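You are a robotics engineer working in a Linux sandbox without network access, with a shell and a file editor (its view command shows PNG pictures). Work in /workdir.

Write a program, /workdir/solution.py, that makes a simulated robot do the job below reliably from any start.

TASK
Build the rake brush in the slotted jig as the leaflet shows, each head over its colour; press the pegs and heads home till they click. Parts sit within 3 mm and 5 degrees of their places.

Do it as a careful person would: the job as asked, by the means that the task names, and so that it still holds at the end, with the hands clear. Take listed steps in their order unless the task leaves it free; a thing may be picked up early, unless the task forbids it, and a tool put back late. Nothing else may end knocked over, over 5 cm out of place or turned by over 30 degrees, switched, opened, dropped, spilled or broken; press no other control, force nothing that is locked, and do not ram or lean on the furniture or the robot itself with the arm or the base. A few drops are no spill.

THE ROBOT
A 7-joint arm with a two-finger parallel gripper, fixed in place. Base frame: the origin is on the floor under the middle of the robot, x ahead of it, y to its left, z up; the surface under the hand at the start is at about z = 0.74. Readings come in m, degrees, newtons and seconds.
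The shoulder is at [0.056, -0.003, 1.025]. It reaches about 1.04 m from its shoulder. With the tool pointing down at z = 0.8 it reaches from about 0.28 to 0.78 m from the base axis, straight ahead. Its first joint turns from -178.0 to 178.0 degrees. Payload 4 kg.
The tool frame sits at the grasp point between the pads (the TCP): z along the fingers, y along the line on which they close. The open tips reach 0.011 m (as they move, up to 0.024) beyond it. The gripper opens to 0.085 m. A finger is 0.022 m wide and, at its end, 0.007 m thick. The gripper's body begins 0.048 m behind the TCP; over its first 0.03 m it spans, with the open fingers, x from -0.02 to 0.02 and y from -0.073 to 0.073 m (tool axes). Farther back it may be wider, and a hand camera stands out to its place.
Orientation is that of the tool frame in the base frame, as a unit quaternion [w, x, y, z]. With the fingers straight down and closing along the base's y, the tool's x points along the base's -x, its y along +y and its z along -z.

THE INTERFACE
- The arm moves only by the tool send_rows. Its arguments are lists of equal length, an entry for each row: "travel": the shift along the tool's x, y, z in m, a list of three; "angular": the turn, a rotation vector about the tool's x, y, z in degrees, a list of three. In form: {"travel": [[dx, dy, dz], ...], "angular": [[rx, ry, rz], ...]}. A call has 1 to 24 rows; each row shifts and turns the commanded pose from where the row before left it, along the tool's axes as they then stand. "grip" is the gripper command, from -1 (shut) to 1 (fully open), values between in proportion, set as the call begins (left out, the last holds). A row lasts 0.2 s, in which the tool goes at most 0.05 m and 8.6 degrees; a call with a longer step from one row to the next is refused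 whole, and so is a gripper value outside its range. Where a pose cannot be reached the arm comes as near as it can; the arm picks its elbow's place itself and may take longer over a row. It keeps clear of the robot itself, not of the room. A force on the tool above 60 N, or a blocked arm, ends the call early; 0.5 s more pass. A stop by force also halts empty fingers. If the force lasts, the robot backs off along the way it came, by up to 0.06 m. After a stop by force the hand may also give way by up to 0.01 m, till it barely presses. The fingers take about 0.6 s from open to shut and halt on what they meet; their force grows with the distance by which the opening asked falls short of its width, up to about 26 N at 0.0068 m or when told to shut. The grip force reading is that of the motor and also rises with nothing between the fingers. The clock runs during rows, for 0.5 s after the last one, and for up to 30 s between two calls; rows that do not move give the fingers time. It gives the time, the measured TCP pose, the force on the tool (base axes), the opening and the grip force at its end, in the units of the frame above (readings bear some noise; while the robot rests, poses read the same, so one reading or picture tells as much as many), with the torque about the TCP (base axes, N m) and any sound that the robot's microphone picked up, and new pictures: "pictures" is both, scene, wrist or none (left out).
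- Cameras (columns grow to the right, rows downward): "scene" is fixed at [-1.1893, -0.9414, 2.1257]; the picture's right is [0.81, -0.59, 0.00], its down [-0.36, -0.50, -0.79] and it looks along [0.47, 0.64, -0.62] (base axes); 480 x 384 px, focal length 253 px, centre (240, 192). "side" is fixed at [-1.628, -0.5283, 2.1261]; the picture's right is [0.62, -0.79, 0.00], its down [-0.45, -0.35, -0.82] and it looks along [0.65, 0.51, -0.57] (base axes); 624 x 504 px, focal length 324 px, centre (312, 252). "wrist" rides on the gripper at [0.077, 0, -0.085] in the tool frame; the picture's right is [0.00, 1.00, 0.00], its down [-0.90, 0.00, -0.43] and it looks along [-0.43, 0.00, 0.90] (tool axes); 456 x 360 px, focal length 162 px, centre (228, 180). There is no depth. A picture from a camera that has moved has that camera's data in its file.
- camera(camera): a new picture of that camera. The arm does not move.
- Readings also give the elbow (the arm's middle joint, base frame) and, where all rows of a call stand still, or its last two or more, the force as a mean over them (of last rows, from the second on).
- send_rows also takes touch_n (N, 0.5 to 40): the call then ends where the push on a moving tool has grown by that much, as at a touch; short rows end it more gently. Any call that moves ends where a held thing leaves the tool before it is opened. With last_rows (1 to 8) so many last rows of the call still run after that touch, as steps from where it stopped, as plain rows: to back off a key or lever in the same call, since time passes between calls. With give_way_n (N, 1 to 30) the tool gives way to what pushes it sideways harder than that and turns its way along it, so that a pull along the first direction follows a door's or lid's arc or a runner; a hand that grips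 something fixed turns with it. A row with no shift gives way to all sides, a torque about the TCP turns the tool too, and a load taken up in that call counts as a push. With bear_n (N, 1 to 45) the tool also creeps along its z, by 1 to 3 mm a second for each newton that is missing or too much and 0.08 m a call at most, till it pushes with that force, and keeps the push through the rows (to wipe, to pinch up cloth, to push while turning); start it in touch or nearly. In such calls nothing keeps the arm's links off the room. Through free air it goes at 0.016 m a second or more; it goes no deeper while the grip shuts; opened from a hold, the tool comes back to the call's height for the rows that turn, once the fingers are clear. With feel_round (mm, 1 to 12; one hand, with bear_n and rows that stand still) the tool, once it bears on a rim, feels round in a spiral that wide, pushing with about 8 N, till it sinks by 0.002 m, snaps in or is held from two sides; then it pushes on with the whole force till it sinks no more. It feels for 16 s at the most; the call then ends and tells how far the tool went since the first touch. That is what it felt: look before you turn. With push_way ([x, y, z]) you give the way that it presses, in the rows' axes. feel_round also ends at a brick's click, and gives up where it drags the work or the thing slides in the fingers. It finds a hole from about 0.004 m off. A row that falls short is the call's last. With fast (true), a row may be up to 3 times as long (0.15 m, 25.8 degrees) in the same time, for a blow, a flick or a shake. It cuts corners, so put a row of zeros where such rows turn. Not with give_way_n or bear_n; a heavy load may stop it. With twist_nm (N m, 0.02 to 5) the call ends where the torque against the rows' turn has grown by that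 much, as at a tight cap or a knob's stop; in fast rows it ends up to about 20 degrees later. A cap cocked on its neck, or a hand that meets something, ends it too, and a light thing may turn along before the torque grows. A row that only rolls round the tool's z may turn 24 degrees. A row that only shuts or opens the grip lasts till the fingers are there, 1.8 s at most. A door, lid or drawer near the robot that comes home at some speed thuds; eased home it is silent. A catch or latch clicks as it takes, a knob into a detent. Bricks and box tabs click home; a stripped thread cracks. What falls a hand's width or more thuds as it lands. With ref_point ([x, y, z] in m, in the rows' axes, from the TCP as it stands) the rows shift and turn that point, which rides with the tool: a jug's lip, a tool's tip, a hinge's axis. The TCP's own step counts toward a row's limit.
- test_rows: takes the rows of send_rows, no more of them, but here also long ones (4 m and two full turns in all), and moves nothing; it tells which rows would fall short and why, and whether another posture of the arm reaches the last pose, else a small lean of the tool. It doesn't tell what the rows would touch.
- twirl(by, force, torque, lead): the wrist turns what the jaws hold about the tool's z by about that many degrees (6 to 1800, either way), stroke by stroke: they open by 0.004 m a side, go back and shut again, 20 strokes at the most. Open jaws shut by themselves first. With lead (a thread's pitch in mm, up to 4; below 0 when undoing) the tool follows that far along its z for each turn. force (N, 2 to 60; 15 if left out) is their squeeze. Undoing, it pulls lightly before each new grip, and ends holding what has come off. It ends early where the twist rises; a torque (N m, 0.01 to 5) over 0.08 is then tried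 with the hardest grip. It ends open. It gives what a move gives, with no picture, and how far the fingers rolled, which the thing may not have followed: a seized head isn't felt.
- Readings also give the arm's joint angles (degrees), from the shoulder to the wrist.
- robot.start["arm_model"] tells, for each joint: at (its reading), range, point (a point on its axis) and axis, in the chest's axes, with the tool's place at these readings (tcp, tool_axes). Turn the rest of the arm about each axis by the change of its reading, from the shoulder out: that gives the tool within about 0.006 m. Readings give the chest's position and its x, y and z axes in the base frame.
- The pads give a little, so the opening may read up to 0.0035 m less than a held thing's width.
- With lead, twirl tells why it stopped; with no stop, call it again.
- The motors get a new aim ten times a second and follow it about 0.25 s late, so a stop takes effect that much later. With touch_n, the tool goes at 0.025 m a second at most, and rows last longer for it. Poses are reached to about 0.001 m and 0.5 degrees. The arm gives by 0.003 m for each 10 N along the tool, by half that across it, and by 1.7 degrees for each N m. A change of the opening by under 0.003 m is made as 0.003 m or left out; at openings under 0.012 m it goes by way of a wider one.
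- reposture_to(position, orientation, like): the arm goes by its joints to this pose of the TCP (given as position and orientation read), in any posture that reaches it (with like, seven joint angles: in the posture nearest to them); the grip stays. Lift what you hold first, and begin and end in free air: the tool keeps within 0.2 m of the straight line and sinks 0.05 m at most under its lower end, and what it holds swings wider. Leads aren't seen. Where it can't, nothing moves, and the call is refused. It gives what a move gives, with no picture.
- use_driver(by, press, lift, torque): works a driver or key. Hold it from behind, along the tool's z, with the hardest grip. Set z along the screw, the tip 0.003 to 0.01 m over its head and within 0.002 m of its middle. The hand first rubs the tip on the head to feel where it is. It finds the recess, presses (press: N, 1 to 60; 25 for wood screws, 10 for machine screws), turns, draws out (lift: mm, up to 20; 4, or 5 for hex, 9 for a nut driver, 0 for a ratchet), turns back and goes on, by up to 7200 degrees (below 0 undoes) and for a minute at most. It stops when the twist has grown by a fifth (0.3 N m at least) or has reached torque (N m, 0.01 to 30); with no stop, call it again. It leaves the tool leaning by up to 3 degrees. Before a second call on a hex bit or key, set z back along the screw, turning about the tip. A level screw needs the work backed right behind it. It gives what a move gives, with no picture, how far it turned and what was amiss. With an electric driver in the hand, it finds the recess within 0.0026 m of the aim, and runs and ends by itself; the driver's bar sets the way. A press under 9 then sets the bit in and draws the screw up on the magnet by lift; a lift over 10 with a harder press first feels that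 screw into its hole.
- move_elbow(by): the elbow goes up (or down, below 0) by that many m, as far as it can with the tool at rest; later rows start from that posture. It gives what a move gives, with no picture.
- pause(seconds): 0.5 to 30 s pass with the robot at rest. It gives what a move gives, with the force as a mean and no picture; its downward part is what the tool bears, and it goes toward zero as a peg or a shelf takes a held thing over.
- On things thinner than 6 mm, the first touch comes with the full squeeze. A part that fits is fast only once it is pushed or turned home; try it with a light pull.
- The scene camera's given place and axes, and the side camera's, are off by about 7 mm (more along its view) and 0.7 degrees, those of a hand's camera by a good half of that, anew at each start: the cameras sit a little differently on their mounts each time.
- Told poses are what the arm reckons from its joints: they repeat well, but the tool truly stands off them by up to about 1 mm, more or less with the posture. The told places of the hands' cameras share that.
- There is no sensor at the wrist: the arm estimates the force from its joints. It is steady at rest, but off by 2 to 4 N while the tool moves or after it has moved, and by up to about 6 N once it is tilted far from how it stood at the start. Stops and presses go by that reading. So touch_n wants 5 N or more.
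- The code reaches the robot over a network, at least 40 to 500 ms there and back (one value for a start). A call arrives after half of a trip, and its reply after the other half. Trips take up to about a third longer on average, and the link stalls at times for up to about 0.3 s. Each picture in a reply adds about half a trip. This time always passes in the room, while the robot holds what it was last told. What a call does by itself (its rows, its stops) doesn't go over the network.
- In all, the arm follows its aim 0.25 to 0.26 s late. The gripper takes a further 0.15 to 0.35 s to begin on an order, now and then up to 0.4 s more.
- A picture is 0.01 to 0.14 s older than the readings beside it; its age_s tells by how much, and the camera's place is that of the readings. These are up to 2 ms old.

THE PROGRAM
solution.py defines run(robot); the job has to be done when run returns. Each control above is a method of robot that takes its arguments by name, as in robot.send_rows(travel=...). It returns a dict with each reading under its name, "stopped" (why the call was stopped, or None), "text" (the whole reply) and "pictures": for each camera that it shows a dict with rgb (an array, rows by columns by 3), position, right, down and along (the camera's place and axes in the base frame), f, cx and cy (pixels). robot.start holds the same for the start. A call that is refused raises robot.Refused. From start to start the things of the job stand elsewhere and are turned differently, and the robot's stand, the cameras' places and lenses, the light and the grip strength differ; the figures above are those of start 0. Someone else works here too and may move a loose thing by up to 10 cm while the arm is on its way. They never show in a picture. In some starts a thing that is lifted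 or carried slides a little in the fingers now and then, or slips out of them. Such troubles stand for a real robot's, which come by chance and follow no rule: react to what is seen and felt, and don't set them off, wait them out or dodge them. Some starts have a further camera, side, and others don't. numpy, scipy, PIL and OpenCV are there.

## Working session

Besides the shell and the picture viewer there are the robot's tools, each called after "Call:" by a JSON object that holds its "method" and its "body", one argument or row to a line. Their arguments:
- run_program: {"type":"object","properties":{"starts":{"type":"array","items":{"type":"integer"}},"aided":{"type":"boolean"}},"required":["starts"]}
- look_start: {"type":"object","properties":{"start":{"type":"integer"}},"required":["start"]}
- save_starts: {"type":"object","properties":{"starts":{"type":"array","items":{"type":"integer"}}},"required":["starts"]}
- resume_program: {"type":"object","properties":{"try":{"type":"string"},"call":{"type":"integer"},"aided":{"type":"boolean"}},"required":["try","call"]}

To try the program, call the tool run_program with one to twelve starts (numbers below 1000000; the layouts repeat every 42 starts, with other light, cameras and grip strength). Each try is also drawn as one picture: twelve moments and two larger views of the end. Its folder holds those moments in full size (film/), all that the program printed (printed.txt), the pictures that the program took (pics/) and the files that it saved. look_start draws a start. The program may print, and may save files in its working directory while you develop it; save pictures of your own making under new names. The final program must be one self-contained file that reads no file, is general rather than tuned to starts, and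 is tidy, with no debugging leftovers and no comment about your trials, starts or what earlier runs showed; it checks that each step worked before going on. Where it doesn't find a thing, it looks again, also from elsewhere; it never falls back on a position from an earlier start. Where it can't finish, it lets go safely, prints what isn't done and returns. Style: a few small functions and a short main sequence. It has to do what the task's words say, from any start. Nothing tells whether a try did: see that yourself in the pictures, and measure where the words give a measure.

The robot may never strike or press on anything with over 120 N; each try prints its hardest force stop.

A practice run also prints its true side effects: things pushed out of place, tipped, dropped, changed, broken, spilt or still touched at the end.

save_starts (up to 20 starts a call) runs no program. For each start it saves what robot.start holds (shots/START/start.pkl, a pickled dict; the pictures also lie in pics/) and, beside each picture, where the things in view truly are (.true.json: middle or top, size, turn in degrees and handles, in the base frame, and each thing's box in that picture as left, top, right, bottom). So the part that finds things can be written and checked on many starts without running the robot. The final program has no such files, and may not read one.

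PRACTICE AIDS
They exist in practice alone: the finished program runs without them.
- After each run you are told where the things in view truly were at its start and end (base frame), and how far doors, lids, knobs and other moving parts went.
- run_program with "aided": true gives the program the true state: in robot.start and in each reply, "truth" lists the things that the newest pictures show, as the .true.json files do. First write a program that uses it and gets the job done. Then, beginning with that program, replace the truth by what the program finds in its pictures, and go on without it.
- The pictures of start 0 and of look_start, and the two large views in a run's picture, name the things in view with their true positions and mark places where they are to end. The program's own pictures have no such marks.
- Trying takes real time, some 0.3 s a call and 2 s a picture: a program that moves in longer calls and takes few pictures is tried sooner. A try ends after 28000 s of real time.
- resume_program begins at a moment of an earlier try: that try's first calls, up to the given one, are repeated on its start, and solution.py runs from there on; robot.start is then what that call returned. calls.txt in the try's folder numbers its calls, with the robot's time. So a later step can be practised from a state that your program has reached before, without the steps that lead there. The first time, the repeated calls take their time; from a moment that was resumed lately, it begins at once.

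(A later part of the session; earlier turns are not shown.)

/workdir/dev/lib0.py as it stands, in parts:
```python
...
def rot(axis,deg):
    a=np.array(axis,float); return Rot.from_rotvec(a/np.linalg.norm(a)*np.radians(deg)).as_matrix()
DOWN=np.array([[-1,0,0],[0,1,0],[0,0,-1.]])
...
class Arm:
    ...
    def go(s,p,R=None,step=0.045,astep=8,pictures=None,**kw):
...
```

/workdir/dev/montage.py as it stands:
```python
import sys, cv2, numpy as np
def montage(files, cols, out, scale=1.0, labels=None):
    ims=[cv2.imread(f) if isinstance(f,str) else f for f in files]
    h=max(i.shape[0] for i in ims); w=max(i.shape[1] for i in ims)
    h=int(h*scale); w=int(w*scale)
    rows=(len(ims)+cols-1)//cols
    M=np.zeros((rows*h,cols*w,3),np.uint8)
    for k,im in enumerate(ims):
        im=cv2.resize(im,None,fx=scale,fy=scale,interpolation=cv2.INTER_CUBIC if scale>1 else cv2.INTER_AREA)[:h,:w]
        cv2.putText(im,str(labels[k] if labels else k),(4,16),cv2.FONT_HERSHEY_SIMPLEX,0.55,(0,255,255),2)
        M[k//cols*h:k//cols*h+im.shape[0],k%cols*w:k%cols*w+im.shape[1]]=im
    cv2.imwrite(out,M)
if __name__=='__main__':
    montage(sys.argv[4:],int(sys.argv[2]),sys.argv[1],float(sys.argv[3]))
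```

View /workdir/view/m.png

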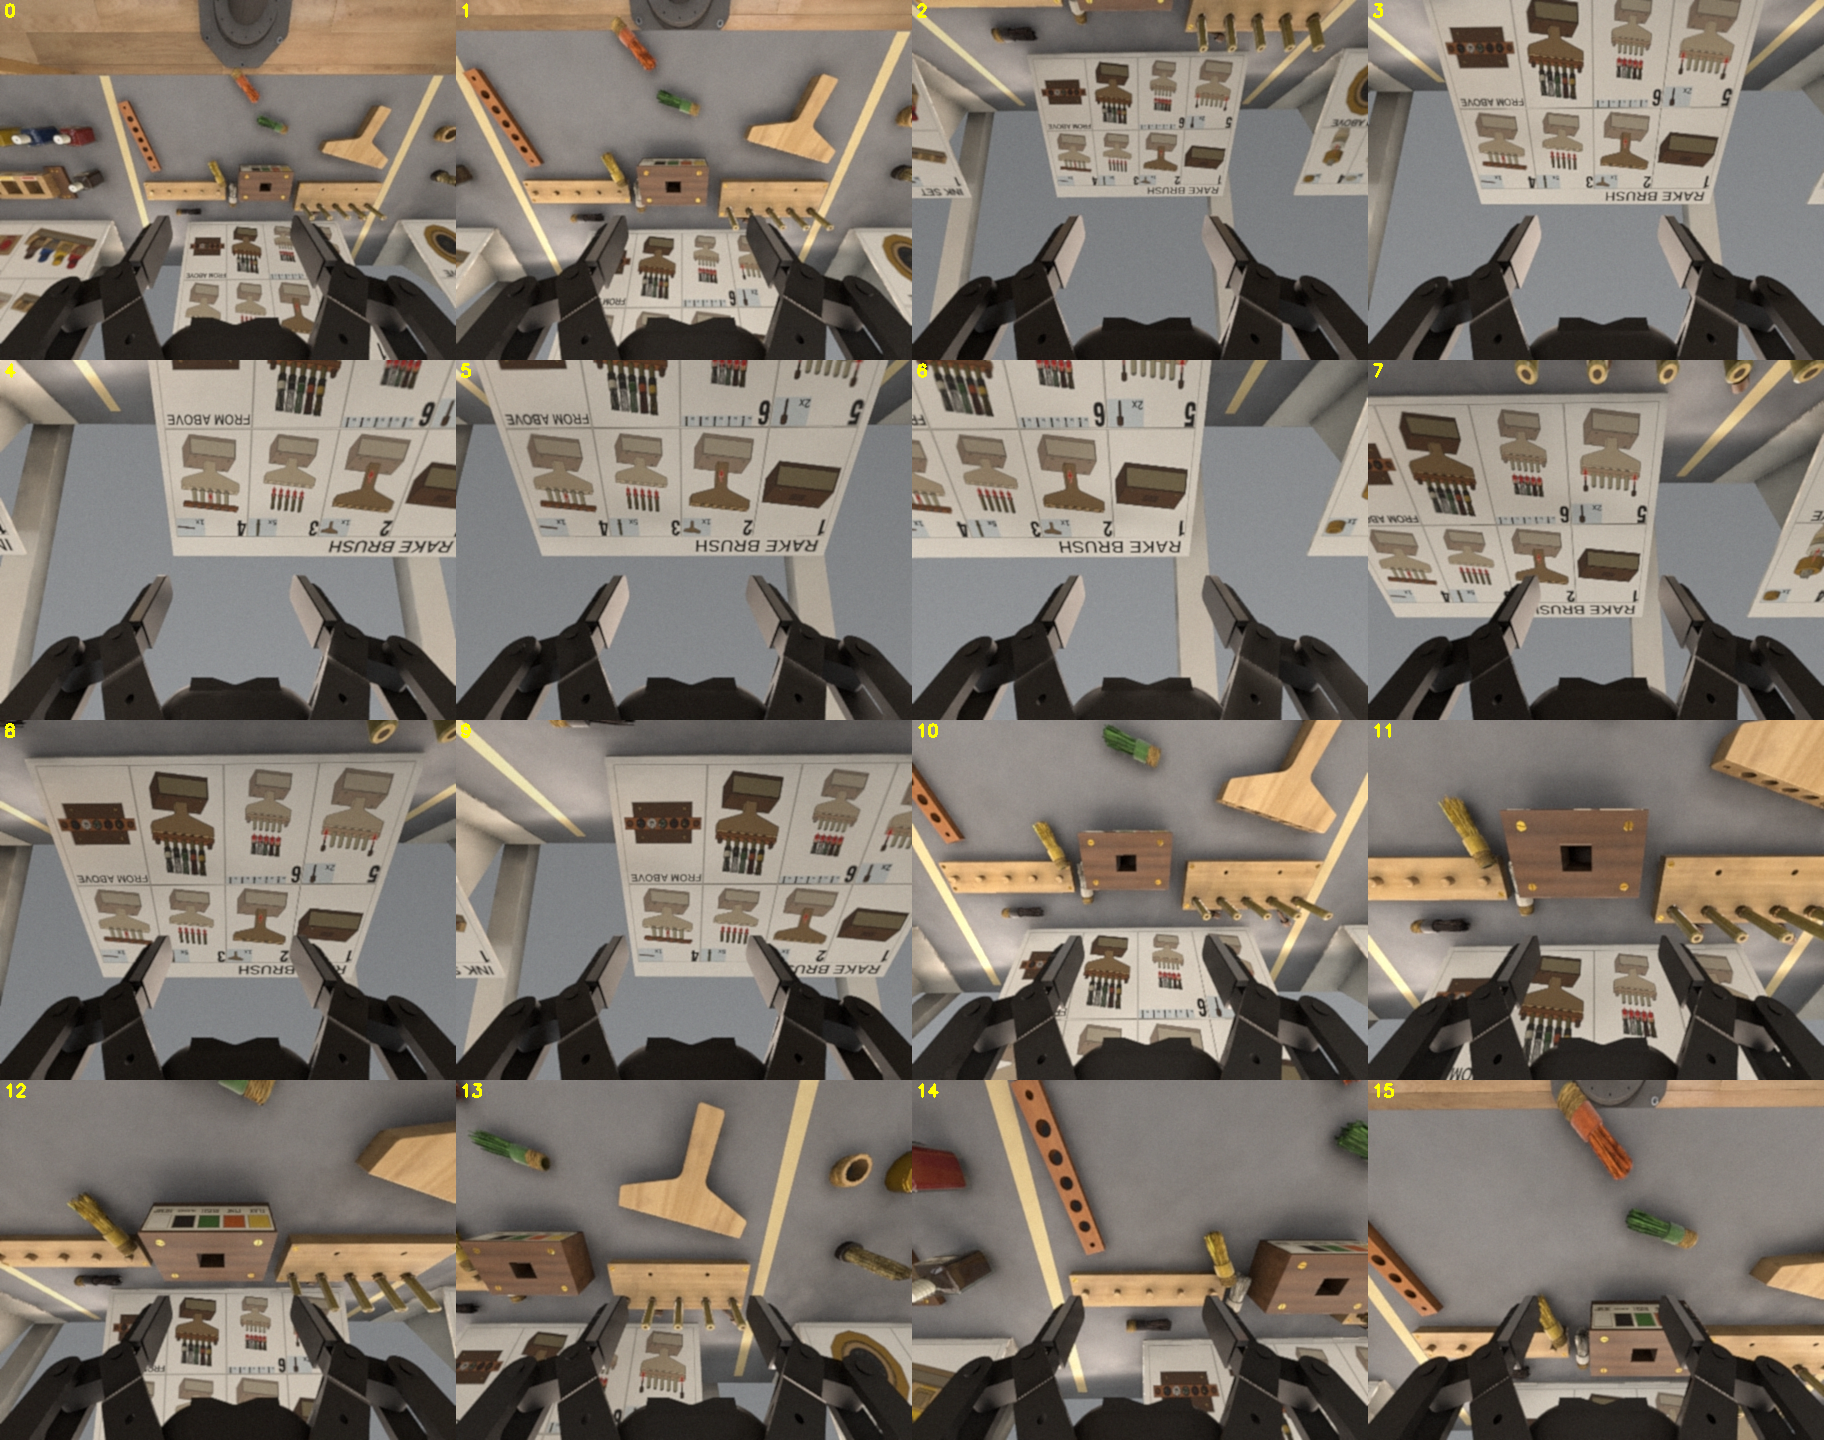

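View /workdir/runs/003_start2/film.png

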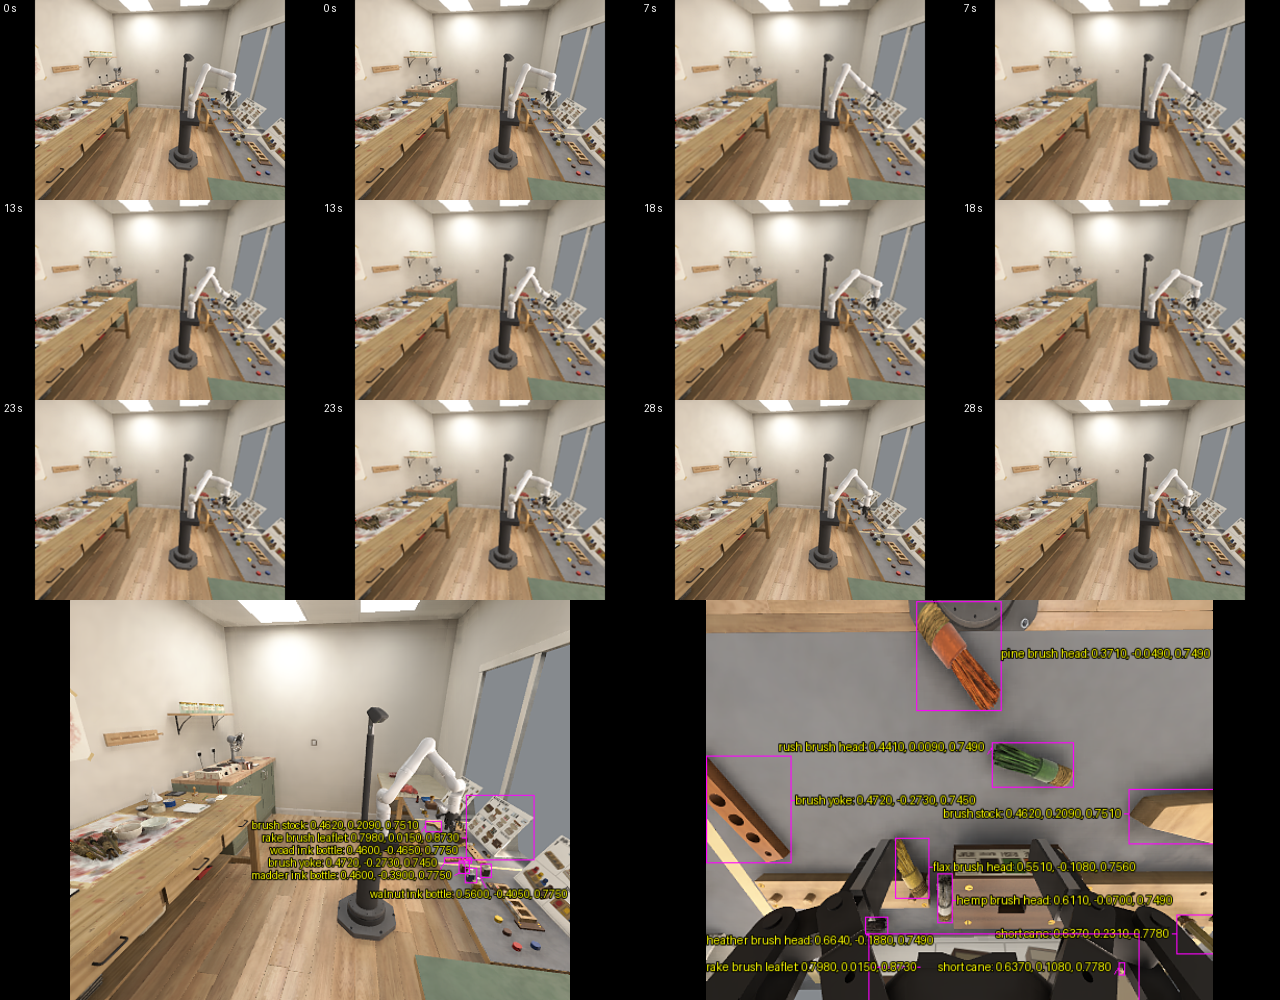

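```bash
cd /workdir; python3 - <<'EOF'
import cv2
P='runs/003_start2/pics/'
a=cv2.rotate(cv2.imread(P+'020_wrist.png')[20:270],cv2.ROTATE_180)
b=cv2.rotate(cv2.imread(P+'011_wrist.png')[0:210],cv2.ROTATE_180)
import numpy as np
cv2.imwrite('view/m.png',cv2.resize(np.vstack([b,a]),None,fx=3.4,fy=3.4,interpolation=cv2.INTER_CUBIC))
EOF
```

```text
(no output)
```

View /workdir/view/m.png

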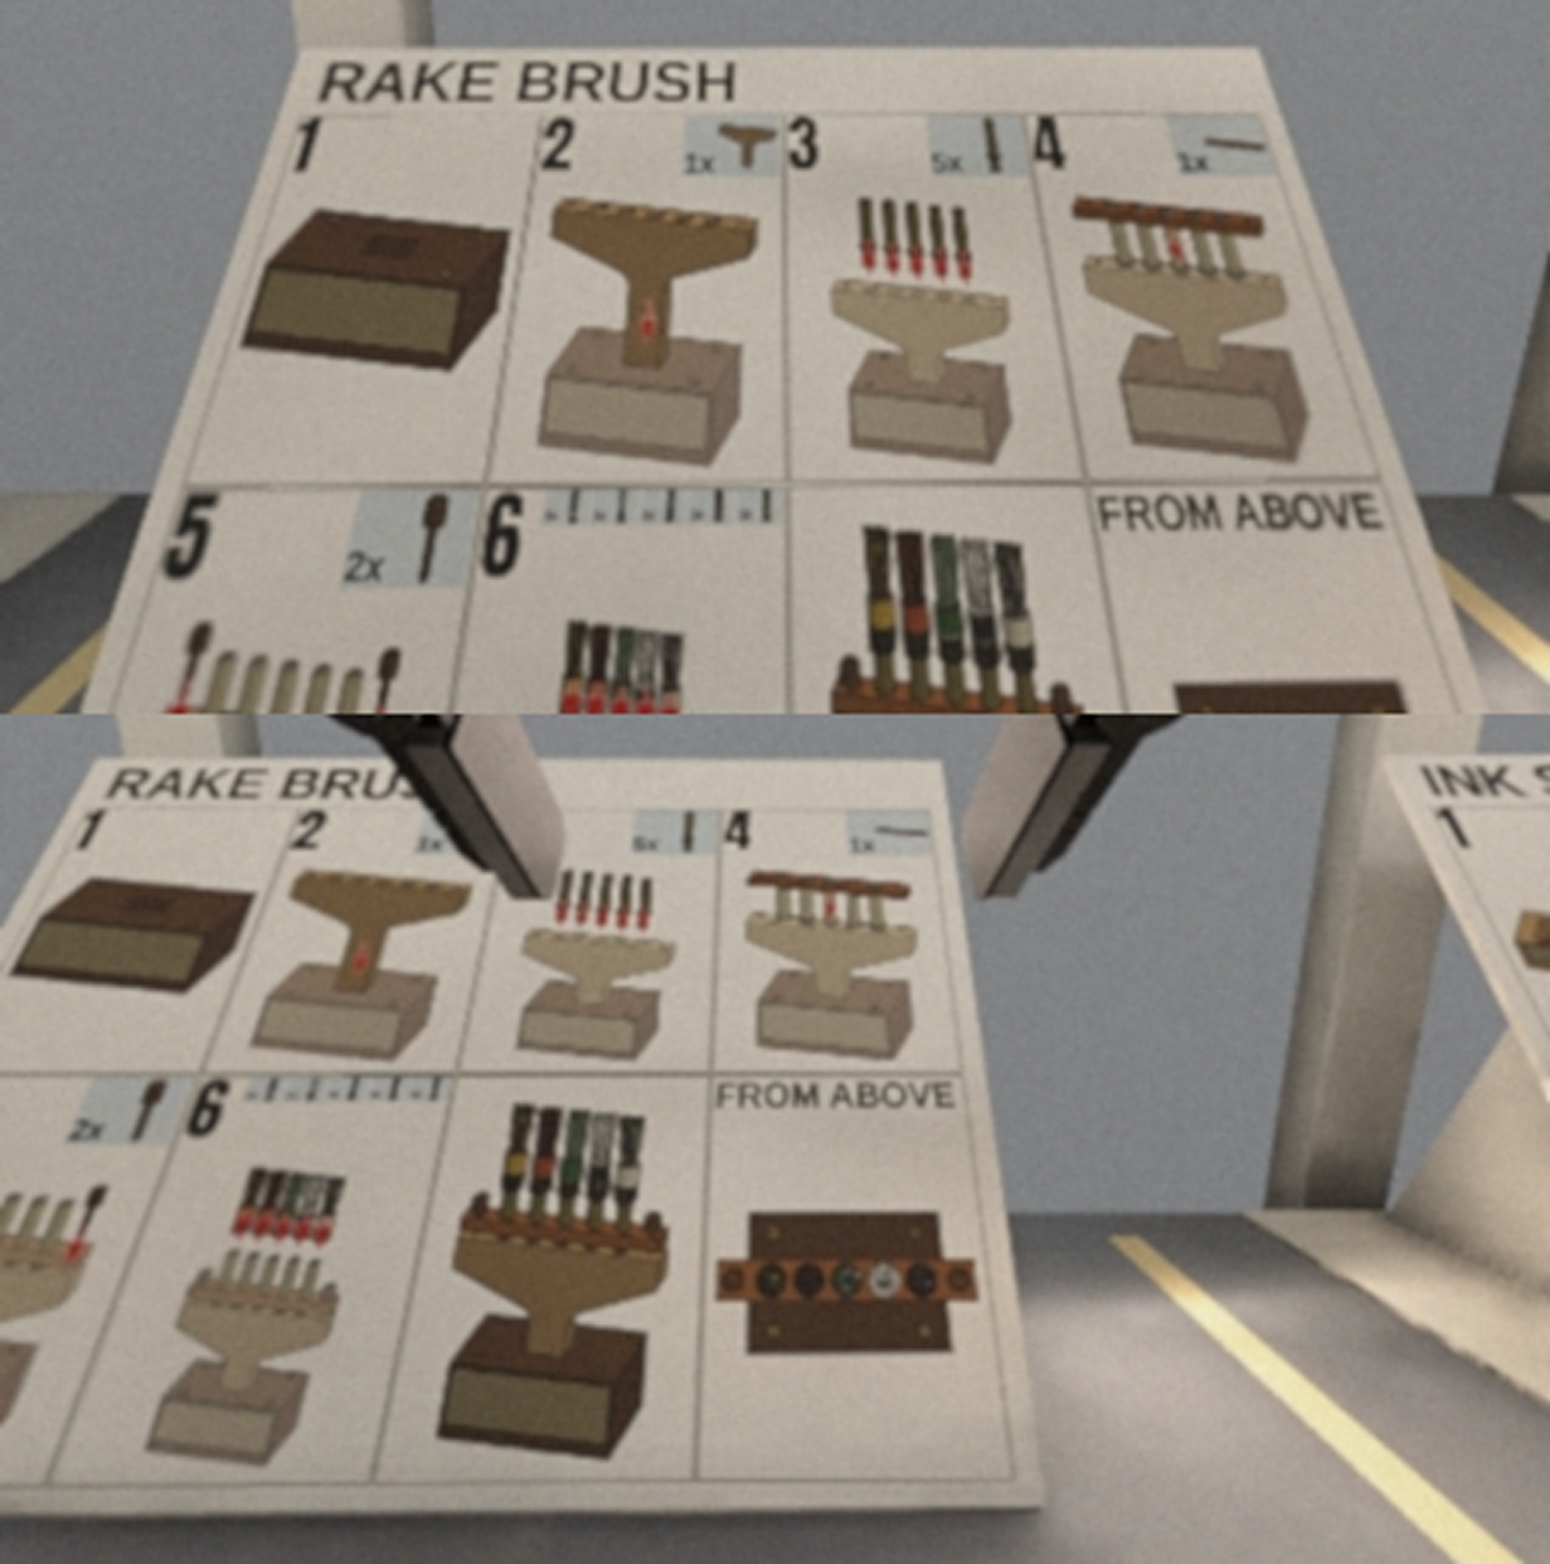

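Call:
{"method": "save_starts", "body": {
  "starts": [42,43,44,45,46,47,48,49,50,51,52,53,54,55,56,57,58,59,60,61]
}}

```text
shots/42: start.pkl, pics/000_scene.true.json, pics/000_wrist.true.json, pics/000_side.true.json
shots/43: start.pkl, pics/000_scene.true.json, pics/000_wrist.true.json, pics/000_side.true.json
shots/44: start.pkl, pics/000_scene.true.json, pics/000_wrist.true.json, pics/000_side.true.json
shots/45: start.pkl, pics/000_scene.true.json, pics/000_wrist.true.json, pics/000_side.true.json
shots/46: start.pkl, pics/000_scene.true.json, pics/000_wrist.true.json, pics/000_side.true.json
shots/47: start.pkl, pics/000_scene.true.json, pics/000_wrist.true.json, pics/000_side.true.json
shots/48: start.pkl, pics/000_scene.true.json, pics/000_wrist.true.json, pics/000_side.true.json
shots/49: start.pkl, pics/000_scene.true.json, pics/000_wrist.true.json, pics/000_side.true.json
shots/50: start.pkl, pics/000_scene.true.json, pics/000_wrist.true.json, pics/000_side.true.json
shots/51: start.pkl, pics/000_scene.true.json, pics/000_wrist.true.json, pics/000_side.true.json
shots/52: start.pkl, pics/000_scene.true.json, pics/000_wrist.true.json, pics/000_side.true.json
shots/53: start.pkl, pics/000_scene.true.json, pics/000_wrist.true.json, pics/000_side.true.json
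shots/54: start.pkl, pics/000_scene.true.json, pics/000_wrist.true.json, pics/000_side.true.json
shots/55: start.pkl, pics/000_scene.true.json, pics/000_wrist.true.json, pics/000_side.true.json
shots/56: start.pkl, pics/000_scene.true.json, pics/000_wrist.true.json, pics/000_side.true.json
shots/57: start.pkl, pics/000_scene.true.json, pics/000_wrist.true.json, pics/000_side.true.json
shots/58: start.pkl, pics/000_scene.true.json, pics/000_wrist.true.json, pics/000_side.true.json
shots/59: start.pkl, pics/000_scene.true.json, pics/000_wrist.true.json, pics/000_side.true.json
shots/60: start.pkl, pics/000_scene.true.json, pics/000_wrist.true.json, pics/000_side.true.json
shots/61: start.pkl, pics/000_scene.true.json, pics/000_wrist.true.json, pics/000_side.true.json
```

```bash
cd /workdir; cat > dev/truth.py <<'EOF'
import json,glob,pickle
def things(s):
    seen={}
    for f in glob.glob(f'/workdir/shots/{s}/pics/*.true.json'):
        for t in json.load(open(f))['things']:
            seen[(t['name'],tuple(t['centre']))]=t
    return list(seen.values())
EOF
python3 - <<'EOF'
import sys; sys.path.insert(0,'/workdir/dev')
from truth import *
for s in [0,42,1,43,2,44]:
    d=pickle.load(open(f'/workdir/shots/{s}/start.pkl','rb'))
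    print(s,d['position'],d['pictures']['wrist']['f'],d['pictures']['wrist']['rgb'].shape,list(d['pictures']),[(t['name'].split()[0][:4]+t['name'].split()[1][:2],t['centre'],t['yaw']) for t in sorted(things(s),key=lambda t:t['name']) if 'ink' not in t['name'] and 'cane' not in t['name']])
names=set()
for s in list(range(20))+list(range(42,62)):
    for t in things(s): names.add((t['name'],tuple(t['size'])))
print(sorted(names))
EOF
```

```text
0 [0.3271, -0.3241, 1.0607] 161.8 (360, 456, 3) ['scene', 'wrist', 'side'] [('brusst', [0.458, -0.35, 0.751], -109.0), ('brusyo', [0.252, -0.625, 0.745], 46.0), ('flaxbr', [0.285, -0.687, 0.761], 61.0), ('heatbr', [0.249, -0.81, 0.749], 92.0), ('hempbr', [0.34, -0.508, 0.749], 134.0), ('pinebr', [0.292, -0.791, 0.749], 1.0), ('rushbr', [0.186, -0.591, 0.749], 155.0)]
42 [0.2978, -0.35, 1.0364] 161.8 (360, 456, 3) ['scene', 'wrist', 'side'] [('brusst', [0.458, -0.35, 0.751], -109.0), ('brusyo', [0.252, -0.625, 0.745], 46.0), ('flaxbr', [0.284, -0.687, 0.761], 61.0), ('heatbr', [0.249, -0.81, 0.749], 92.0), ('hempbr', [0.34, -0.508, 0.749], 134.0), ('pinebr', [0.292, -0.791, 0.749], 1.0), ('rushbr', [0.186, -0.591, 0.749], 155.0)]
1 [0.3318, -0.2609, 1.0347] 161.8 (360, 456, 3) ['scene', 'wrist', 'side'] [('brusst', [0.534, 0.065, 0.751], -92.0), ('brusyo', [0.534, -0.351, 0.745], 161.0), ('flaxbr', [0.515, -0.112, 0.749], -143.0), ('hempbr', [0.652, -0.323, 0.749], -81.0), ('lockpe', [0.653, 0.074, 0.746], 23.0), ('lockpe', [0.671, -0.174, 0.746], 166.0), ('pinebr', [0.559, -0.265, 0.749], 1.0), ('rushbr', [0.757, -0.335, 0.749], 129.0)]
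43 [0.3874, 0.2476, 1.088] 161.8 (360, 456, 3) ['scene', 'wrist', 'side'] [('brasco', [0.56, 0.36, 0.751], -90.0), ('brusst', [0.534, 0.065, 0.751], -92.0), ('brusyo', [0.534, -0.351, 0.745], 161.0), ('clamri', [0.56, 0.44, 0.744], -90.0), ('flaxbr', [0.515, -0.112, 0.749], -143.0), ('heatbr', [0.565, -0.082, 0.749], 147.0), ('hempbr', [0.652, -0.323, 0.749], -81.0), ('lockpe', [0.653, 0.074, 0.746], 23.0), ('newtu', [0.66, 0.33, 0.777], -90.0), ('pinebr', [0.559, -0.265, 0.749], 1.0), ('rushbr', [0.757, -0.335, 0.749], 129.0), ('twinbr', [0.56, 0.285, 0.749], -90.0)]
2 [0.4777, -0.0815, 1.0263] 161.8 (360, 456, 3) ['scene', 'wrist', 'side'] [('brusst', [0.462, 0.209, 0.751], -105.0), ('brusyo', [0.472, -0.273, 0.745], 15.0), ('flaxbr', [0.551, -0.108, 0.756], -113.0), ('heatbr', [0.664, -0.188, 0.749], -178.0), ('hempbr', [0.611, -0.07, 0.749], -2.0), ('lockpe', [0.667, 0.142, 0.746], -111.0), ('pinebr', [0.371, -0.049, 0.749], -51.0), ('rakebr', [0.798, 0.015, 0.873], -89.0), ('rushbr', [0.441, 0.009, 0.749], 70.0)]
44 [0.2362, 0.361, 1.0868] 161.8 (360, 456, 3) ['scene', 'wrist', 'side'] [('brasco', [0.46, 0.46, 0.751], -90.0), ('brusst', [0.462, 0.209, 0.751], -105.0), ('brusyo', [0.472, -0.273, 0.745], 15.0), ('clamri', [0.46, 0.54, 0.744], -90.0), ('flaxbr', [0.551, -0.108, 0.756], -113.0), ('heatbr', [0.664, -0.188, 0.749], -178.0), ('pinebr', [0.371, -0.049, 0.749], -51.0), ('rushbr', [0.441, 0.009, 0.749], 70.0), ('twinbr', [0.46, 0.385, 0.749], -90.0)]
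[('brass collar', (0.046, 0.046, 0.023)), ('brush stock', (0.152, 0.022, 0.112)), ('brush yoke', (0.152, 0.022, 0.01)), ('clamp ring', (0.036, 0.036, 0.009)), ('flax brush head', (0.019, 0.019, 0.068)), ('heather brush head', (0.019, 0.019, 0.068)), ('hemp brush head', (0.019, 0.019, 0.068)), ('locking peg', (0.013, 0.013, 0.041)), ('madder ink bottle', (0.036, 0.036, 0.07)), ('new tuft', (0.03, 0.03, 0.074)), ('paintbrush handle', (0.037, 0.037, 0.107)), ('pine brush head', (0.019, 0.019, 0.068)), ('rake brush leaflet', (0.42, 0.193, 0.265)), ('rush brush head', (0.019, 0.019, 0.068)), ('short cane', (0.016, 0.016, 0.066)), ('twine bridle', (0.032, 0.032, 0.018)), ('walnut ink bottle', (0.036, 0.036, 0.07)), ('weld ink bottle', (0.036, 0.036, 0.07)), ('woad ink bottle', (0.036, 0.036, 0.07))]
```

```bash
cd /workdir
cat dev/lib0.py > solution.py; cat >> solution.py <<'EOF'
def run(robot):
    a=Arm(robot); T={}; log=[]
    def note(o):
        for t in o.get('truth') or []:
            T[(t['name'],tuple(np.round(t['centre'],2)))]=t
    note(robot.start)
    def look(p,R):
        a.go(p,R); o=robot.camera(camera='wrist'); note(o)
        log.append(dict(pic={k:v for k,v in o['pictures']['wrist'].items()},p=a.mp,R=a.mR,j=a.o['joint angles']))
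    s=np.sign(a.p[1]) or 1
    for ang in (40*s,0,-40*s):
        Z=rot([0,0,1],ang); look(Z@[0.5,0,1.1],Z@DOWN)
    canes=[t for t in T.values() if t['name']=='short cane']
    c=np.mean([t['centre'] for t in canes],0); Z=rot([0,0,1],canes[0]['yaw']+90)
    print('canes',len(canes),c,canes[0]['yaw'])
    O=c-Z@[0.065,0.19,0]; O[2]=0.74
    print('origin',O)
    for p,t in (([-0.05,-0.2,0.22],0),([-0.05,0,0.22],0),([-0.05,0.2,0.22],0),([0.09,0.2,0.17],10),([0.09,0,0.17],10),([0.09,-0.2,0.17],10),([-0.04,0,0.1],-20)):
        look(O+Z@p,Z@rot([0,1,0],t)@DOWN)
    pickle.dump(dict(log=log,truth=list(T.values()),O=O,Z=Z,model=robot.start['arm_model']),open('survey.pkl','wb'))
EOF
```

```text
(no output)
```

Call:
{"method": "run_program", "body": {
  "starts": [0,1],
  "aided": true
}}

```text
start 0: the program ran to its end; ended at 26 s after 20 calls; force stops 0; side effects: none; picture: runs/005_start0/film.png
truly, at the start (base frame, m): brush stock middle [0.458, -0.35, 0.751], turned -109.0 degrees; brush yoke middle [0.252, -0.625, 0.745], turned 46.0 degrees; short cane middle [0.678, -0.364, 0.778], turned -135.0 degrees; short cane middle [0.649, -0.393, 0.778], turned -135.0 degrees; short cane middle [0.62, -0.422, 0.778], turned -135.0 degrees; short cane middle [0.591, -0.451, 0.778], turned -135.0 degrees; short cane middle [0.562, -0.48, 0.778], turned -135.0 degrees; flax brush head middle [0.285, -0.687, 0.761], turned 61.0 degrees; pine brush head middle [0.292, -0.791, 0.749], turned 1.0 degrees; rush brush head middle [0.186, -0.591, 0.749], turned 155.0 degrees; heather brush head middle [0.249, -0.81, 0.749], turned 92.0 degrees; hemp brush head middle [0.34, -0.508, 0.749], turned 134.0 degrees
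truly, at the end (base frame, m): brush stock middle [0.458, -0.35, 0.751], turned -109.0 degrees; brush yoke middle [0.252, -0.625, 0.745], turned 46.0 degrees; short cane middle [0.678, -0.364, 0.778], turned -135.0 degrees; short cane middle [0.649, -0.393, 0.778], turned -135.0 degrees; short cane middle [0.62, -0.422, 0.778], turned -135.0 degrees; short cane middle [0.591, -0.451, 0.778], turned -135.0 degrees; flax brush head middle [0.285, -0.687, 0.761], turned 61.0 degrees; pine brush head middle [0.292, -0.791, 0.749], turned 1.0 degrees; rush brush head middle [0.186, -0.591, 0.749], turned 155.0 degrees; heather brush head middle [0.249, -0.81, 0.749], turned 92.0 degrees; hemp brush head middle [0.34, -0.508, 0.749], turned 134.0 degrees; locking peg middle [0.704, -0.418, 0.746], turned 68.0 degrees; rake brush leaflet middle [0.597, -0.667, 0.873], turned -135.0 degrees; madder ink bottle middle [0.085, -0.707, 0.775], turned -140.0 degrees; walnut ink bottle middle [0.145, -0.788, 0.775], turned -131.0 degrees; new tuft middle [0.735, -0.198, 0.777], turned -135.0 degrees
go [ 0.383  -0.3214  1.1   ] -> [ 0.3829 -0.3216  1.1004] ang err 0.35 None [-40.4, 19.6, 7.1, 72.5, -2.4, 88.2, -173.0] [-1.2, 1.8, -0.2]
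go [0.5 0.  1.1] -> [ 4.986e-01 -1.000e-04  1.100e+00] ang err 0.34 None [11.3, 17.1, 16.3, 76.5, -4.6, 86.8, -175.2] [-0.5, 3.1, -1.3]
go [0.383  0.3214 1.1   ] -> [0.3829 0.3213 1.0991] ang err 0.4 None [64.4, 20.8, 30.3, 73.2, -10.2, 88.9, -175.7] [-1.2, 0.3, -0.2]
canes 5 [ 0.62  -0.422  0.778] -135.0
origin [ 0.43968777 -0.51038835  0.74      ]
go [ 0.2629 -0.6165  0.96  ] -> [ 0.2687 -0.6157  0.9572] ang err 0.22 None [97.8, -54.9, 150.5, 40.0, 23.6, 89.0, -161.0] [-0.2, -0.1, 1.7]
go [ 0.4043 -0.475   0.96  ] -> [ 0.4029 -0.4747  0.9602] ang err 0.14 None [115.8, -42.2, 163.7, 62.0, 11.2, 77.2, -175.4] [-1.4, 2.8, -0.5]
go [ 0.5458 -0.3336  0.96  ] -> [ 0.4459 -0.4326  0.9608] ang err 0.86 None [126.8, -40.7, 175.4, 63.1, 2.6, 76.4, -175.2] [-2.1, 0.2, 0.9]
go [ 0.6447 -0.4326  0.91  ] -> [ 0.4634 -0.4347  0.9551] ang err 9.35 None [127.6, -43.6, 174.5, 58.6, 2.9, 78.8, -175.8] [-0.8, 0.0, 0.7]
go [ 0.5033 -0.574   0.91  ] -> [ 0.4873 -0.5173  0.9271] ang err 3.82 None [127.4, -72.7, 166.2, 2.3, 14.1, 111.4, -172.1] [0.1, -0.4, 0.7]
go [ 0.3619 -0.7154  0.91  ] -> [ 0.483  -0.5215  0.9262] ang err 3.83 None [127.1, -73.2, 166.1, 1.1, 14.3, 111.9, -171.5] [0.4, 1.8, 0.3]
go [ 0.4114 -0.4821  0.84  ] -> [ 0.412  -0.483   0.8398] ang err 0.3 None [114.2, -40.0, 168.9, 94.8, 5.3, 26.4, -170.7] [-1.4, 2.1, -0.1]

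start 1: the program ran to its end; ended at 32 s after 20 calls; force stops 0; side effects: none; picture: runs/005_start1/film.png
truly, at the start (base frame, m): brush stock middle [0.534, 0.065, 0.751], turned -92.0 degrees; brush yoke middle [0.534, -0.351, 0.745], turned 161.0 degrees; flax brush head middle [0.515, -0.112, 0.749], turned -143.0 degrees; pine brush head middle [0.559, -0.265, 0.749], turned 1.0 degrees; rush brush head middle [0.757, -0.335, 0.749], turned 129.0 degrees; hemp brush head middle [0.652, -0.323, 0.749], turned -81.0 degrees; locking peg middle [0.653, 0.074, 0.746], turned 23.0 degrees; locking peg middle [0.671, -0.174, 0.746], turned 166.0 degrees; madder ink bottle middle [0.56, -0.49, 0.775], turned -95.0 degrees
truly, at the end (base frame, m): brush stock middle [0.534, 0.065, 0.751], turned -92.0 degrees; brush yoke middle [0.534, -0.351, 0.745], turned 161.0 degrees; short cane middle [0.737, 0.172, 0.778], turned -90.0 degrees; short cane middle [0.737, 0.131, 0.778], turned -90.0 degrees; short cane middle [0.737, 0.09, 0.778], turned -90.0 degrees; short cane middle [0.737, 0.049, 0.778], turned -90.0 degrees; flax brush head middle [0.515, -0.112, 0.749], turned -143.0 degrees; pine brush head middle [0.559, -0.265, 0.749], turned 1.0 degrees; rush brush head middle [0.757, -0.335, 0.749], turned 129.0 degrees; heather brush head middle [0.565, -0.082, 0.749], turned 147.0 degrees; hemp brush head middle [0.652, -0.323, 0.749], turned -81.0 degrees; locking peg middle [0.653, 0.074, 0.746], turned 23.0 degrees; locking peg middle [0.671, -0.174, 0.746], turned 166.0 degrees; rake brush leaflet middle [0.889, -0.175, 0.873], turned -87.0 degrees; madder ink bottle middle [0.56, -0.49, 0.775], turned -95.0 degrees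; walnut ink bottle middle [0.66, -0.505, 0.775], turned -86.0 degrees
go [ 0.383  -0.3214  1.1   ] -> [ 0.3833 -0.3209  1.0995] ang err 0.24 None [-35.8, 19.6, 13.9, 73.0, -4.6, 88.0, -171.2] [-0.3, 0.2, -1.6]
go [0.5 0.  1.1] -> [ 4.9910e-01 -9.0000e-04  1.1011e+00] ang err 0.34 None [10.3, 17.2, 15.3, 76.1, -4.5, 87.2, -175.2] [0.0, 0.4, -1.0]
go [0.383  0.3214 1.1   ] -> [0.383  0.3218 1.0997] ang err 0.34 None [65.2, 20.8, 31.4, 73.3, -10.4, 88.7, -175.5] [-0.2, 0.4, -0.9]
canes 5 [0.737 0.09  0.778] -90.0
origin [ 0.672 -0.1    0.74 ]
go [ 0.622 -0.3    0.96 ] -> [ 0.6235 -0.2982  0.9586] ang err 0.43 None [-14.6, 53.4, 40.8, 44.7, -31.5, 90.0, -137.8] [-0.1, 0.5, -0.3]
go [ 0.622 -0.1    0.96 ] -> [ 0.6219 -0.1003  0.9591] ang err 0.11 None [10.1, 43.4, 42.5, 66.7, -28.2, 79.8, -150.9] [0.6, 0.5, -0.2]
go [0.622 0.1   0.96 ] -> [0.6222 0.0995 0.9599] ang err 0.34 None [31.1, 43.8, 44.4, 66.8, -29.2, 80.1, -170.7] [0.6, 0.0, -1.3]
go [0.762 0.1   0.91 ] -> [0.7079 0.1006 0.9284] ang err 3.93 None [19.5, 67.7, 68.6, 25.4, -60.9, 107.5, -175.3] [-0.7, -0.4, 0.0]
go [ 0.762 -0.1    0.91 ] -> [0.7229 0.0402 0.922 ] ang err 2.78 None [9.9, 72.7, 89.8, 12.7, -85.3, 114.0, -176.4] [1.0, 0.8, -1.9]
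go [ 0.762 -0.3    0.91 ] -> [ 0.7266 -0.0057  0.9209] ang err 2.78 None [4.1, 72.8, 88.0, 8.3, -84.7, 113.9, -175.3] [-0.4, 1.2, -1.7]
go [ 0.632 -0.1    0.84 ] -> [ 0.6324 -0.0998  0.8395] ang err 0.5 None [30.0, 69.7, 88.0, 99.9, -89.7, 78.1, -108.5] [0.8, 0.2, -0.6]
```

```bash
ls /workdir/runs/*start0
```

```text
calls.txt
film
film.png
pics
printed.txt
solution.py
survey.pkl
```

```bash
cd /workdir; cat > dev/kin.py <<'EOF'
import numpy as np, cv2, pickle
from scipy.spatial.transform import Rotation

X, Y, Z = np.eye(3)
DOWN = np.diag([-1.0, 1.0, -1.0])

def unit(v):
    v = np.asarray(v, float)
    return v / np.linalg.norm(v, axis=-1, keepdims=True)

def turn(axis, degrees):
    return Rotation.from_rotvec(unit(axis) * np.radians(degrees)).as_matrix()

def pose(R=np.eye(3), p=(0, 0, 0)):
    T = np.eye(4)
    T[:3, :3], T[:3, 3] = R, p
    return T

def shifted(T, by):
    return pose(T[:3, :3], T[:3, 3] + by)

def apply(T, points):
    return np.asarray(points) @ T[:3, :3].T + T[:3, 3]

inv = np.linalg.inv

class Kinematics:
    def __init__(self, start):
        model = start["arm_model"]
        chest = pose(np.array(start["chest axes"]).T, start["chest position"])
        self.at = np.radians(model["at"])
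        self.low, self.high = np.radians(model["range"]).T
        self.points = apply(chest, model["point"])
        self.axes = unit(model["axis"]) @ chest[:3, :3].T
        self.tool = chest @ pose(np.array(model["tool_axes"]).T, model["tcp"])
        self.cross = [np.cross(np.eye(3), a) for a in self.axes]

    def forward(self, q):
        R, p = np.tile(np.eye(3), (len(q), 1, 1)), np.zeros((len(q), 3))
        points, axes = [], []
        for point, axis, K, angle in zip(self.points, self.axes, self.cross, (q - self.at).T):
            points.append(R @ point + p)
            axes.append(R @ axis)
            angle = angle[:, None, None]
            R = R @ (np.eye(3) + np.sin(angle) * K + (1 - np.cos(angle)) * (K @ K))
            p = points[-1] - R @ point
        T = np.tile(np.eye(4), (len(q), 1, 1))
        T[:, :3, :3], T[:, :3, 3] = R @ self.tool[:3, :3], R @ self.tool[:3, 3] + p
        return T, np.stack(points, 1), np.stack(axes, 1)

    def solve(self, goals, q, rounds=40, margin=np.radians(8)):
        low, high = self.low + margin, self.high - margin
        q = np.clip(q, low, high)
        for i in range(rounds):
            T, points, axes = self.forward(q)
            twist = Rotation.from_matrix(goals[:, :3, :3] @ T[:, :3, :3].transpose(0, 2, 1)).as_rotvec()
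            error = np.hstack([goals[:, :3, 3] - T[:, :3, 3], 0.3 * twist])
            J = np.concatenate([np.cross(axes, T[:, None, :3, 3] - points), 0.3 * axes], 2)
            ease = -0.15 * ((2 * q - low - high) / (high - low)) ** 7
            ease[:, 2] -= 0.1 * q[:, 2]
            ease *= i < rounds - 6
            rest = error - np.einsum("nj,njk->nk", ease, J)
            A = J.transpose(0, 2, 1) @ J + 3e-4 * np.eye(6)
            step = ease + (J @ np.linalg.solve(A, rest[..., None]))[..., 0]
            step /= np.maximum(1, np.abs(step).max(1, keepdims=True) / 0.4)
            q = np.clip(q + step, low, high)
        return q, np.linalg.norm(error, axis=1) < 0.001

    def seeds(self, goal):
        wrist = goal[:3, 3] - 0.3 * goal[:3, 2]
        heading = np.degrees(np.arctan2(wrist[1], wrist[0] - self.points[0, 0]))
        return np.radians([[heading, 35, 0, 85, j5, j6, j7] for j5, j6 in ((0, 60), (90, 60), (-90, 60), (0, -50), (90,-50), (-90,-50))
                           for j7 in (-110, 0, 110)])

def told_pose(o):
    w, x, y, z = o["orientation"]
    return pose(Rotation.from_quat([x, y, z, w]).as_matrix(), o["position"])

class Arm:
    def __init__(s, robot):
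        s.robot = robot; s.kin = Kinematics(robot.start); s.take(robot.start)
    def take(s, o):
        s.o = o; s.T = told_pose(o); s.q = np.radians(o['joint angles']); return o
    def posture(s, T):
        q = np.vstack([s.q, s.kin.seeds(T)])
        q, ok = s.kin.solve(np.tile(T, (len(q), 1, 1)), q)
        if not ok.any(): return None
        q = q[ok]
        cost = np.abs(q - s.q).max(1) * 0.3 + np.abs(q[:, 2]) + 0.3*np.abs(q[:,4])
        return q[np.argmin(cost)]
    def swing(s, T):
        q = s.posture(T)
        if q is None:
            print('no IK', np.round(T[:3,3],3)); return None
        x, y, z, w = Rotation.from_matrix(T[:3, :3]).as_quat()
        t0=s.o['time']; q0=s.q
        try:
            o = s.take(s.robot.reposture_to(position=T[:3, 3].tolist(), orientation=[w, x, y, z], like=np.degrees(q).tolist()))
        except s.robot.Refused as e:
            print('refused', e, np.degrees(q0).round(), np.degrees(q).round()); return None
        print('swing', np.round((s.T[:3,3]-T[:3,3])*1000,1), 'q', np.degrees(q).round(), 'dq', np.degrees(s.q-q).round(), 't', round(o['time']-t0,1), o['stopped'])
        return o
    def rows(s, T, step=0.045, astep=8):
        d=T[:3,3]-s.T[:3,3]; w=Rotation.from_matrix(s.T[:3,:3].T@T[:3,:3]).as_rotvec()
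        n=max(1,int(np.ceil(max(np.linalg.norm(d)/step,np.degrees(np.linalg.norm(w))/astep))))
        return ([((s.T[:3,:3]@Rotation.from_rotvec(w*i/n).as_matrix()).T@d/n).tolist() for i in range(n)],[np.degrees(w/n).tolist()]*n)
    def line(s, T, step=0.045, astep=8, still=0, **kw):
        tr, an = s.rows(T, step, astep)
        tr+=[[0,0,0]]*still; an+=[[0,0,0]]*still
        for i in range(0,len(tr),24):
            o=s.take(s.robot.send_rows(travel=tr[i:i+24],angular=an[i:i+24],**kw))
            if o['stopped']: break
        return o
EOF
cat dev/kin.py > solution.py; cat >> solution.py <<'EOF'
def run(robot):
    a=Arm(robot); T={}; log=[]
    def note(o):
        for t in o.get('truth') or []:
            T[(t['name'],tuple(np.round(t['centre'],2)))]=t
    note(robot.start)
    def look(p,R):
        if a.swing(pose(R,p)) is None: return
        a.take(robot.pause(seconds=0.5))
        o=robot.camera(camera='wrist'); note(o)
        log.append(dict(pic={k:v for k,v in o['pictures']['wrist'].items()},T=a.T,j=a.o['joint angles']))
    s=np.sign(a.T[1,3]) or 1
    for ang in (40*s,0,-40*s):
        Q=turn(Z,ang); look(Q@[0.62,0,1.12],Q@turn(Y,-20)@turn(Z,180)@DOWN)
    canes=[t for t in T.values() if t['name']=='short cane']
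    c=np.mean([t['centre'] for t in canes],0); Q=turn(Z,canes[0]['yaw']+90)
    O=c-Q@[0.065,0.19,0]; O[2]=0.74
    print('origin',O,len(canes),canes[0]['yaw'])
    def view(cam,tilt,yaw=180):
        R=Q@turn(Y,-tilt)@turn(Z,yaw)@DOWN
        look(O+Q@cam-R@[0.077,0,-0.085],R)
    for y in (-0.24,0,0.24): view([-0.1,y,0.26],15)
    for y in (0.2,0,-0.2): view([0.05,y,0.26],15)
    view([-0.14,0,0.15],60)
    pickle.dump(dict(log=log,truth=list(T.values()),O=O,Z=Q,start={k:v for k,v in robot.start.items() if k!='truth'}),open('survey.pkl','wb'))
EOF
```

```text
(no output)
```

Call:
{"method": "run_program", "body": {
  "starts": [0],
  "aided": true
}}

```text
start 0: the program ran to its end; ended at 54 s after 30 calls; force stops 0; side effects: none; picture: runs/006_start0/film.png
truly, at the start (base frame, m): brush stock middle [0.458, -0.35, 0.751], turned -109.0 degrees; brush yoke middle [0.252, -0.625, 0.745], turned 46.0 degrees; short cane middle [0.678, -0.364, 0.778], turned -135.0 degrees; short cane middle [0.649, -0.393, 0.778], turned -135.0 degrees; short cane middle [0.62, -0.422, 0.778], turned -135.0 degrees; short cane middle [0.591, -0.451, 0.778], turned -135.0 degrees; short cane middle [0.562, -0.48, 0.778], turned -135.0 degrees; flax brush head middle [0.285, -0.687, 0.761], turned 61.0 degrees; pine brush head middle [0.292, -0.791, 0.749], turned 1.0 degrees; rush brush head middle [0.186, -0.591, 0.749], turned 155.0 degrees; heather brush head middle [0.249, -0.81, 0.749], turned 92.0 degrees; hemp brush head middle [0.34, -0.508, 0.749], turned 134.0 degrees
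truly, at the end (base frame, m): brush stock middle [0.458, -0.35, 0.751], turned -109.0 degrees; brush yoke middle [0.256, -0.599, 0.745], turned 57.0 degrees; short cane middle [0.678, -0.364, 0.778], turned -135.0 degrees; short cane middle [0.649, -0.393, 0.778], turned -135.0 degrees; short cane middle [0.62, -0.422, 0.778], turned -135.0 degrees; short cane middle [0.591, -0.451, 0.778], turned -135.0 degrees; short cane middle [0.562, -0.48, 0.778], turned -135.0 degrees; flax brush head middle [0.285, -0.687, 0.761], turned 61.0 degrees; pine brush head middle [0.292, -0.791, 0.749], turned 1.0 degrees; rush brush head middle [0.186, -0.591, 0.749], turned 155.0 degrees; heather brush head middle [0.249, -0.81, 0.749], turned 92.0 degrees; hemp brush head middle [0.373, -0.369, 0.749], turned 84.0 degrees; locking peg middle [0.704, -0.418, 0.746], turned 68.0 degrees; rake brush leaflet middle [0.597, -0.667, 0.873], turned -135.0 degrees; madder ink bottle middle [0.085, -0.707, 0.775], turned -140.0 degrees; walnut ink bottle middle [0.145, -0.788, 0.775], turned -131.0 degrees
swing [-0.  -0.4  0.3] q [-45.  22.  -0.  69.  -2.  69.   5.] dq [-1.  0. -1. -0.  1.  0. -0.] t 7.6 None
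swing [ 0.  -0.3  0.2] q [-0. 19. -0. 73. -0. 68.  0.] dq [-0.  0. -0. -0. -0.  0.  0.] t 3.1 None
swing [-0.3  0.5 -0.4] q [45. 22.  0. 69.  2. 69. -5.] dq [-0.  0. -1. -0.  0.  0. -1.] t 3.0 None
origin [ 0.43968777 -0.51038835  0.74      ] 5 -135.0
swing [-0.2 -0.3 -0.3] q [-83.  37.   3.  85. -16.  48.  50.] dq [ 1.  0.  1. -0. -1.  0.  1.] t 7.3 None
swing [0.2 0.2 0. ] q [-60.  25.  -2. 108.  -5.  33.  17.] dq [ 1. -0.  2.  0. -1. -0.  1.] t 2.8 None
swing [ 0.1  0.2 -0.1] q [-23.  26.   2. 105.   7.  35. -25.] dq [ 1. -0.  2.  0. -1. -0.  1.] t 3.2 None
swing [-0.  -0.2 -0.2] q [-34.  41.   0.  76.   3.  48. -13.] dq [ 1. -0.  1.  0. -1.  0.  1.] t 2.3 None
swing [ 0.1 -0.6 -0.2] q [-55.  41.  -1.  77.  -3.  48.  11.] dq [ 0.  0.  0. -0. -0. -0.  0.] t 2.3 None
swing [-0.1 -0.4  0. ] q [-74.  50.  -1.  58.  -8.  59.  31.] dq [-0.  0. -0. -0.  0.  0. -0.] t 2.2 None
swing [ 0.4 -0.2  0.1] q [-65.  60.   1. 137.  18. -76.   5.] dq [ 0.  0.  0.  0. -0. -0. -0.] t 7.9 None
```

```bash
cd /workdir; python3 dev/montage.py view/m.png 4 1 $(ls runs/006_start0/pics/*wrist.png | tail -n +2)
```

```text
(no output)
```

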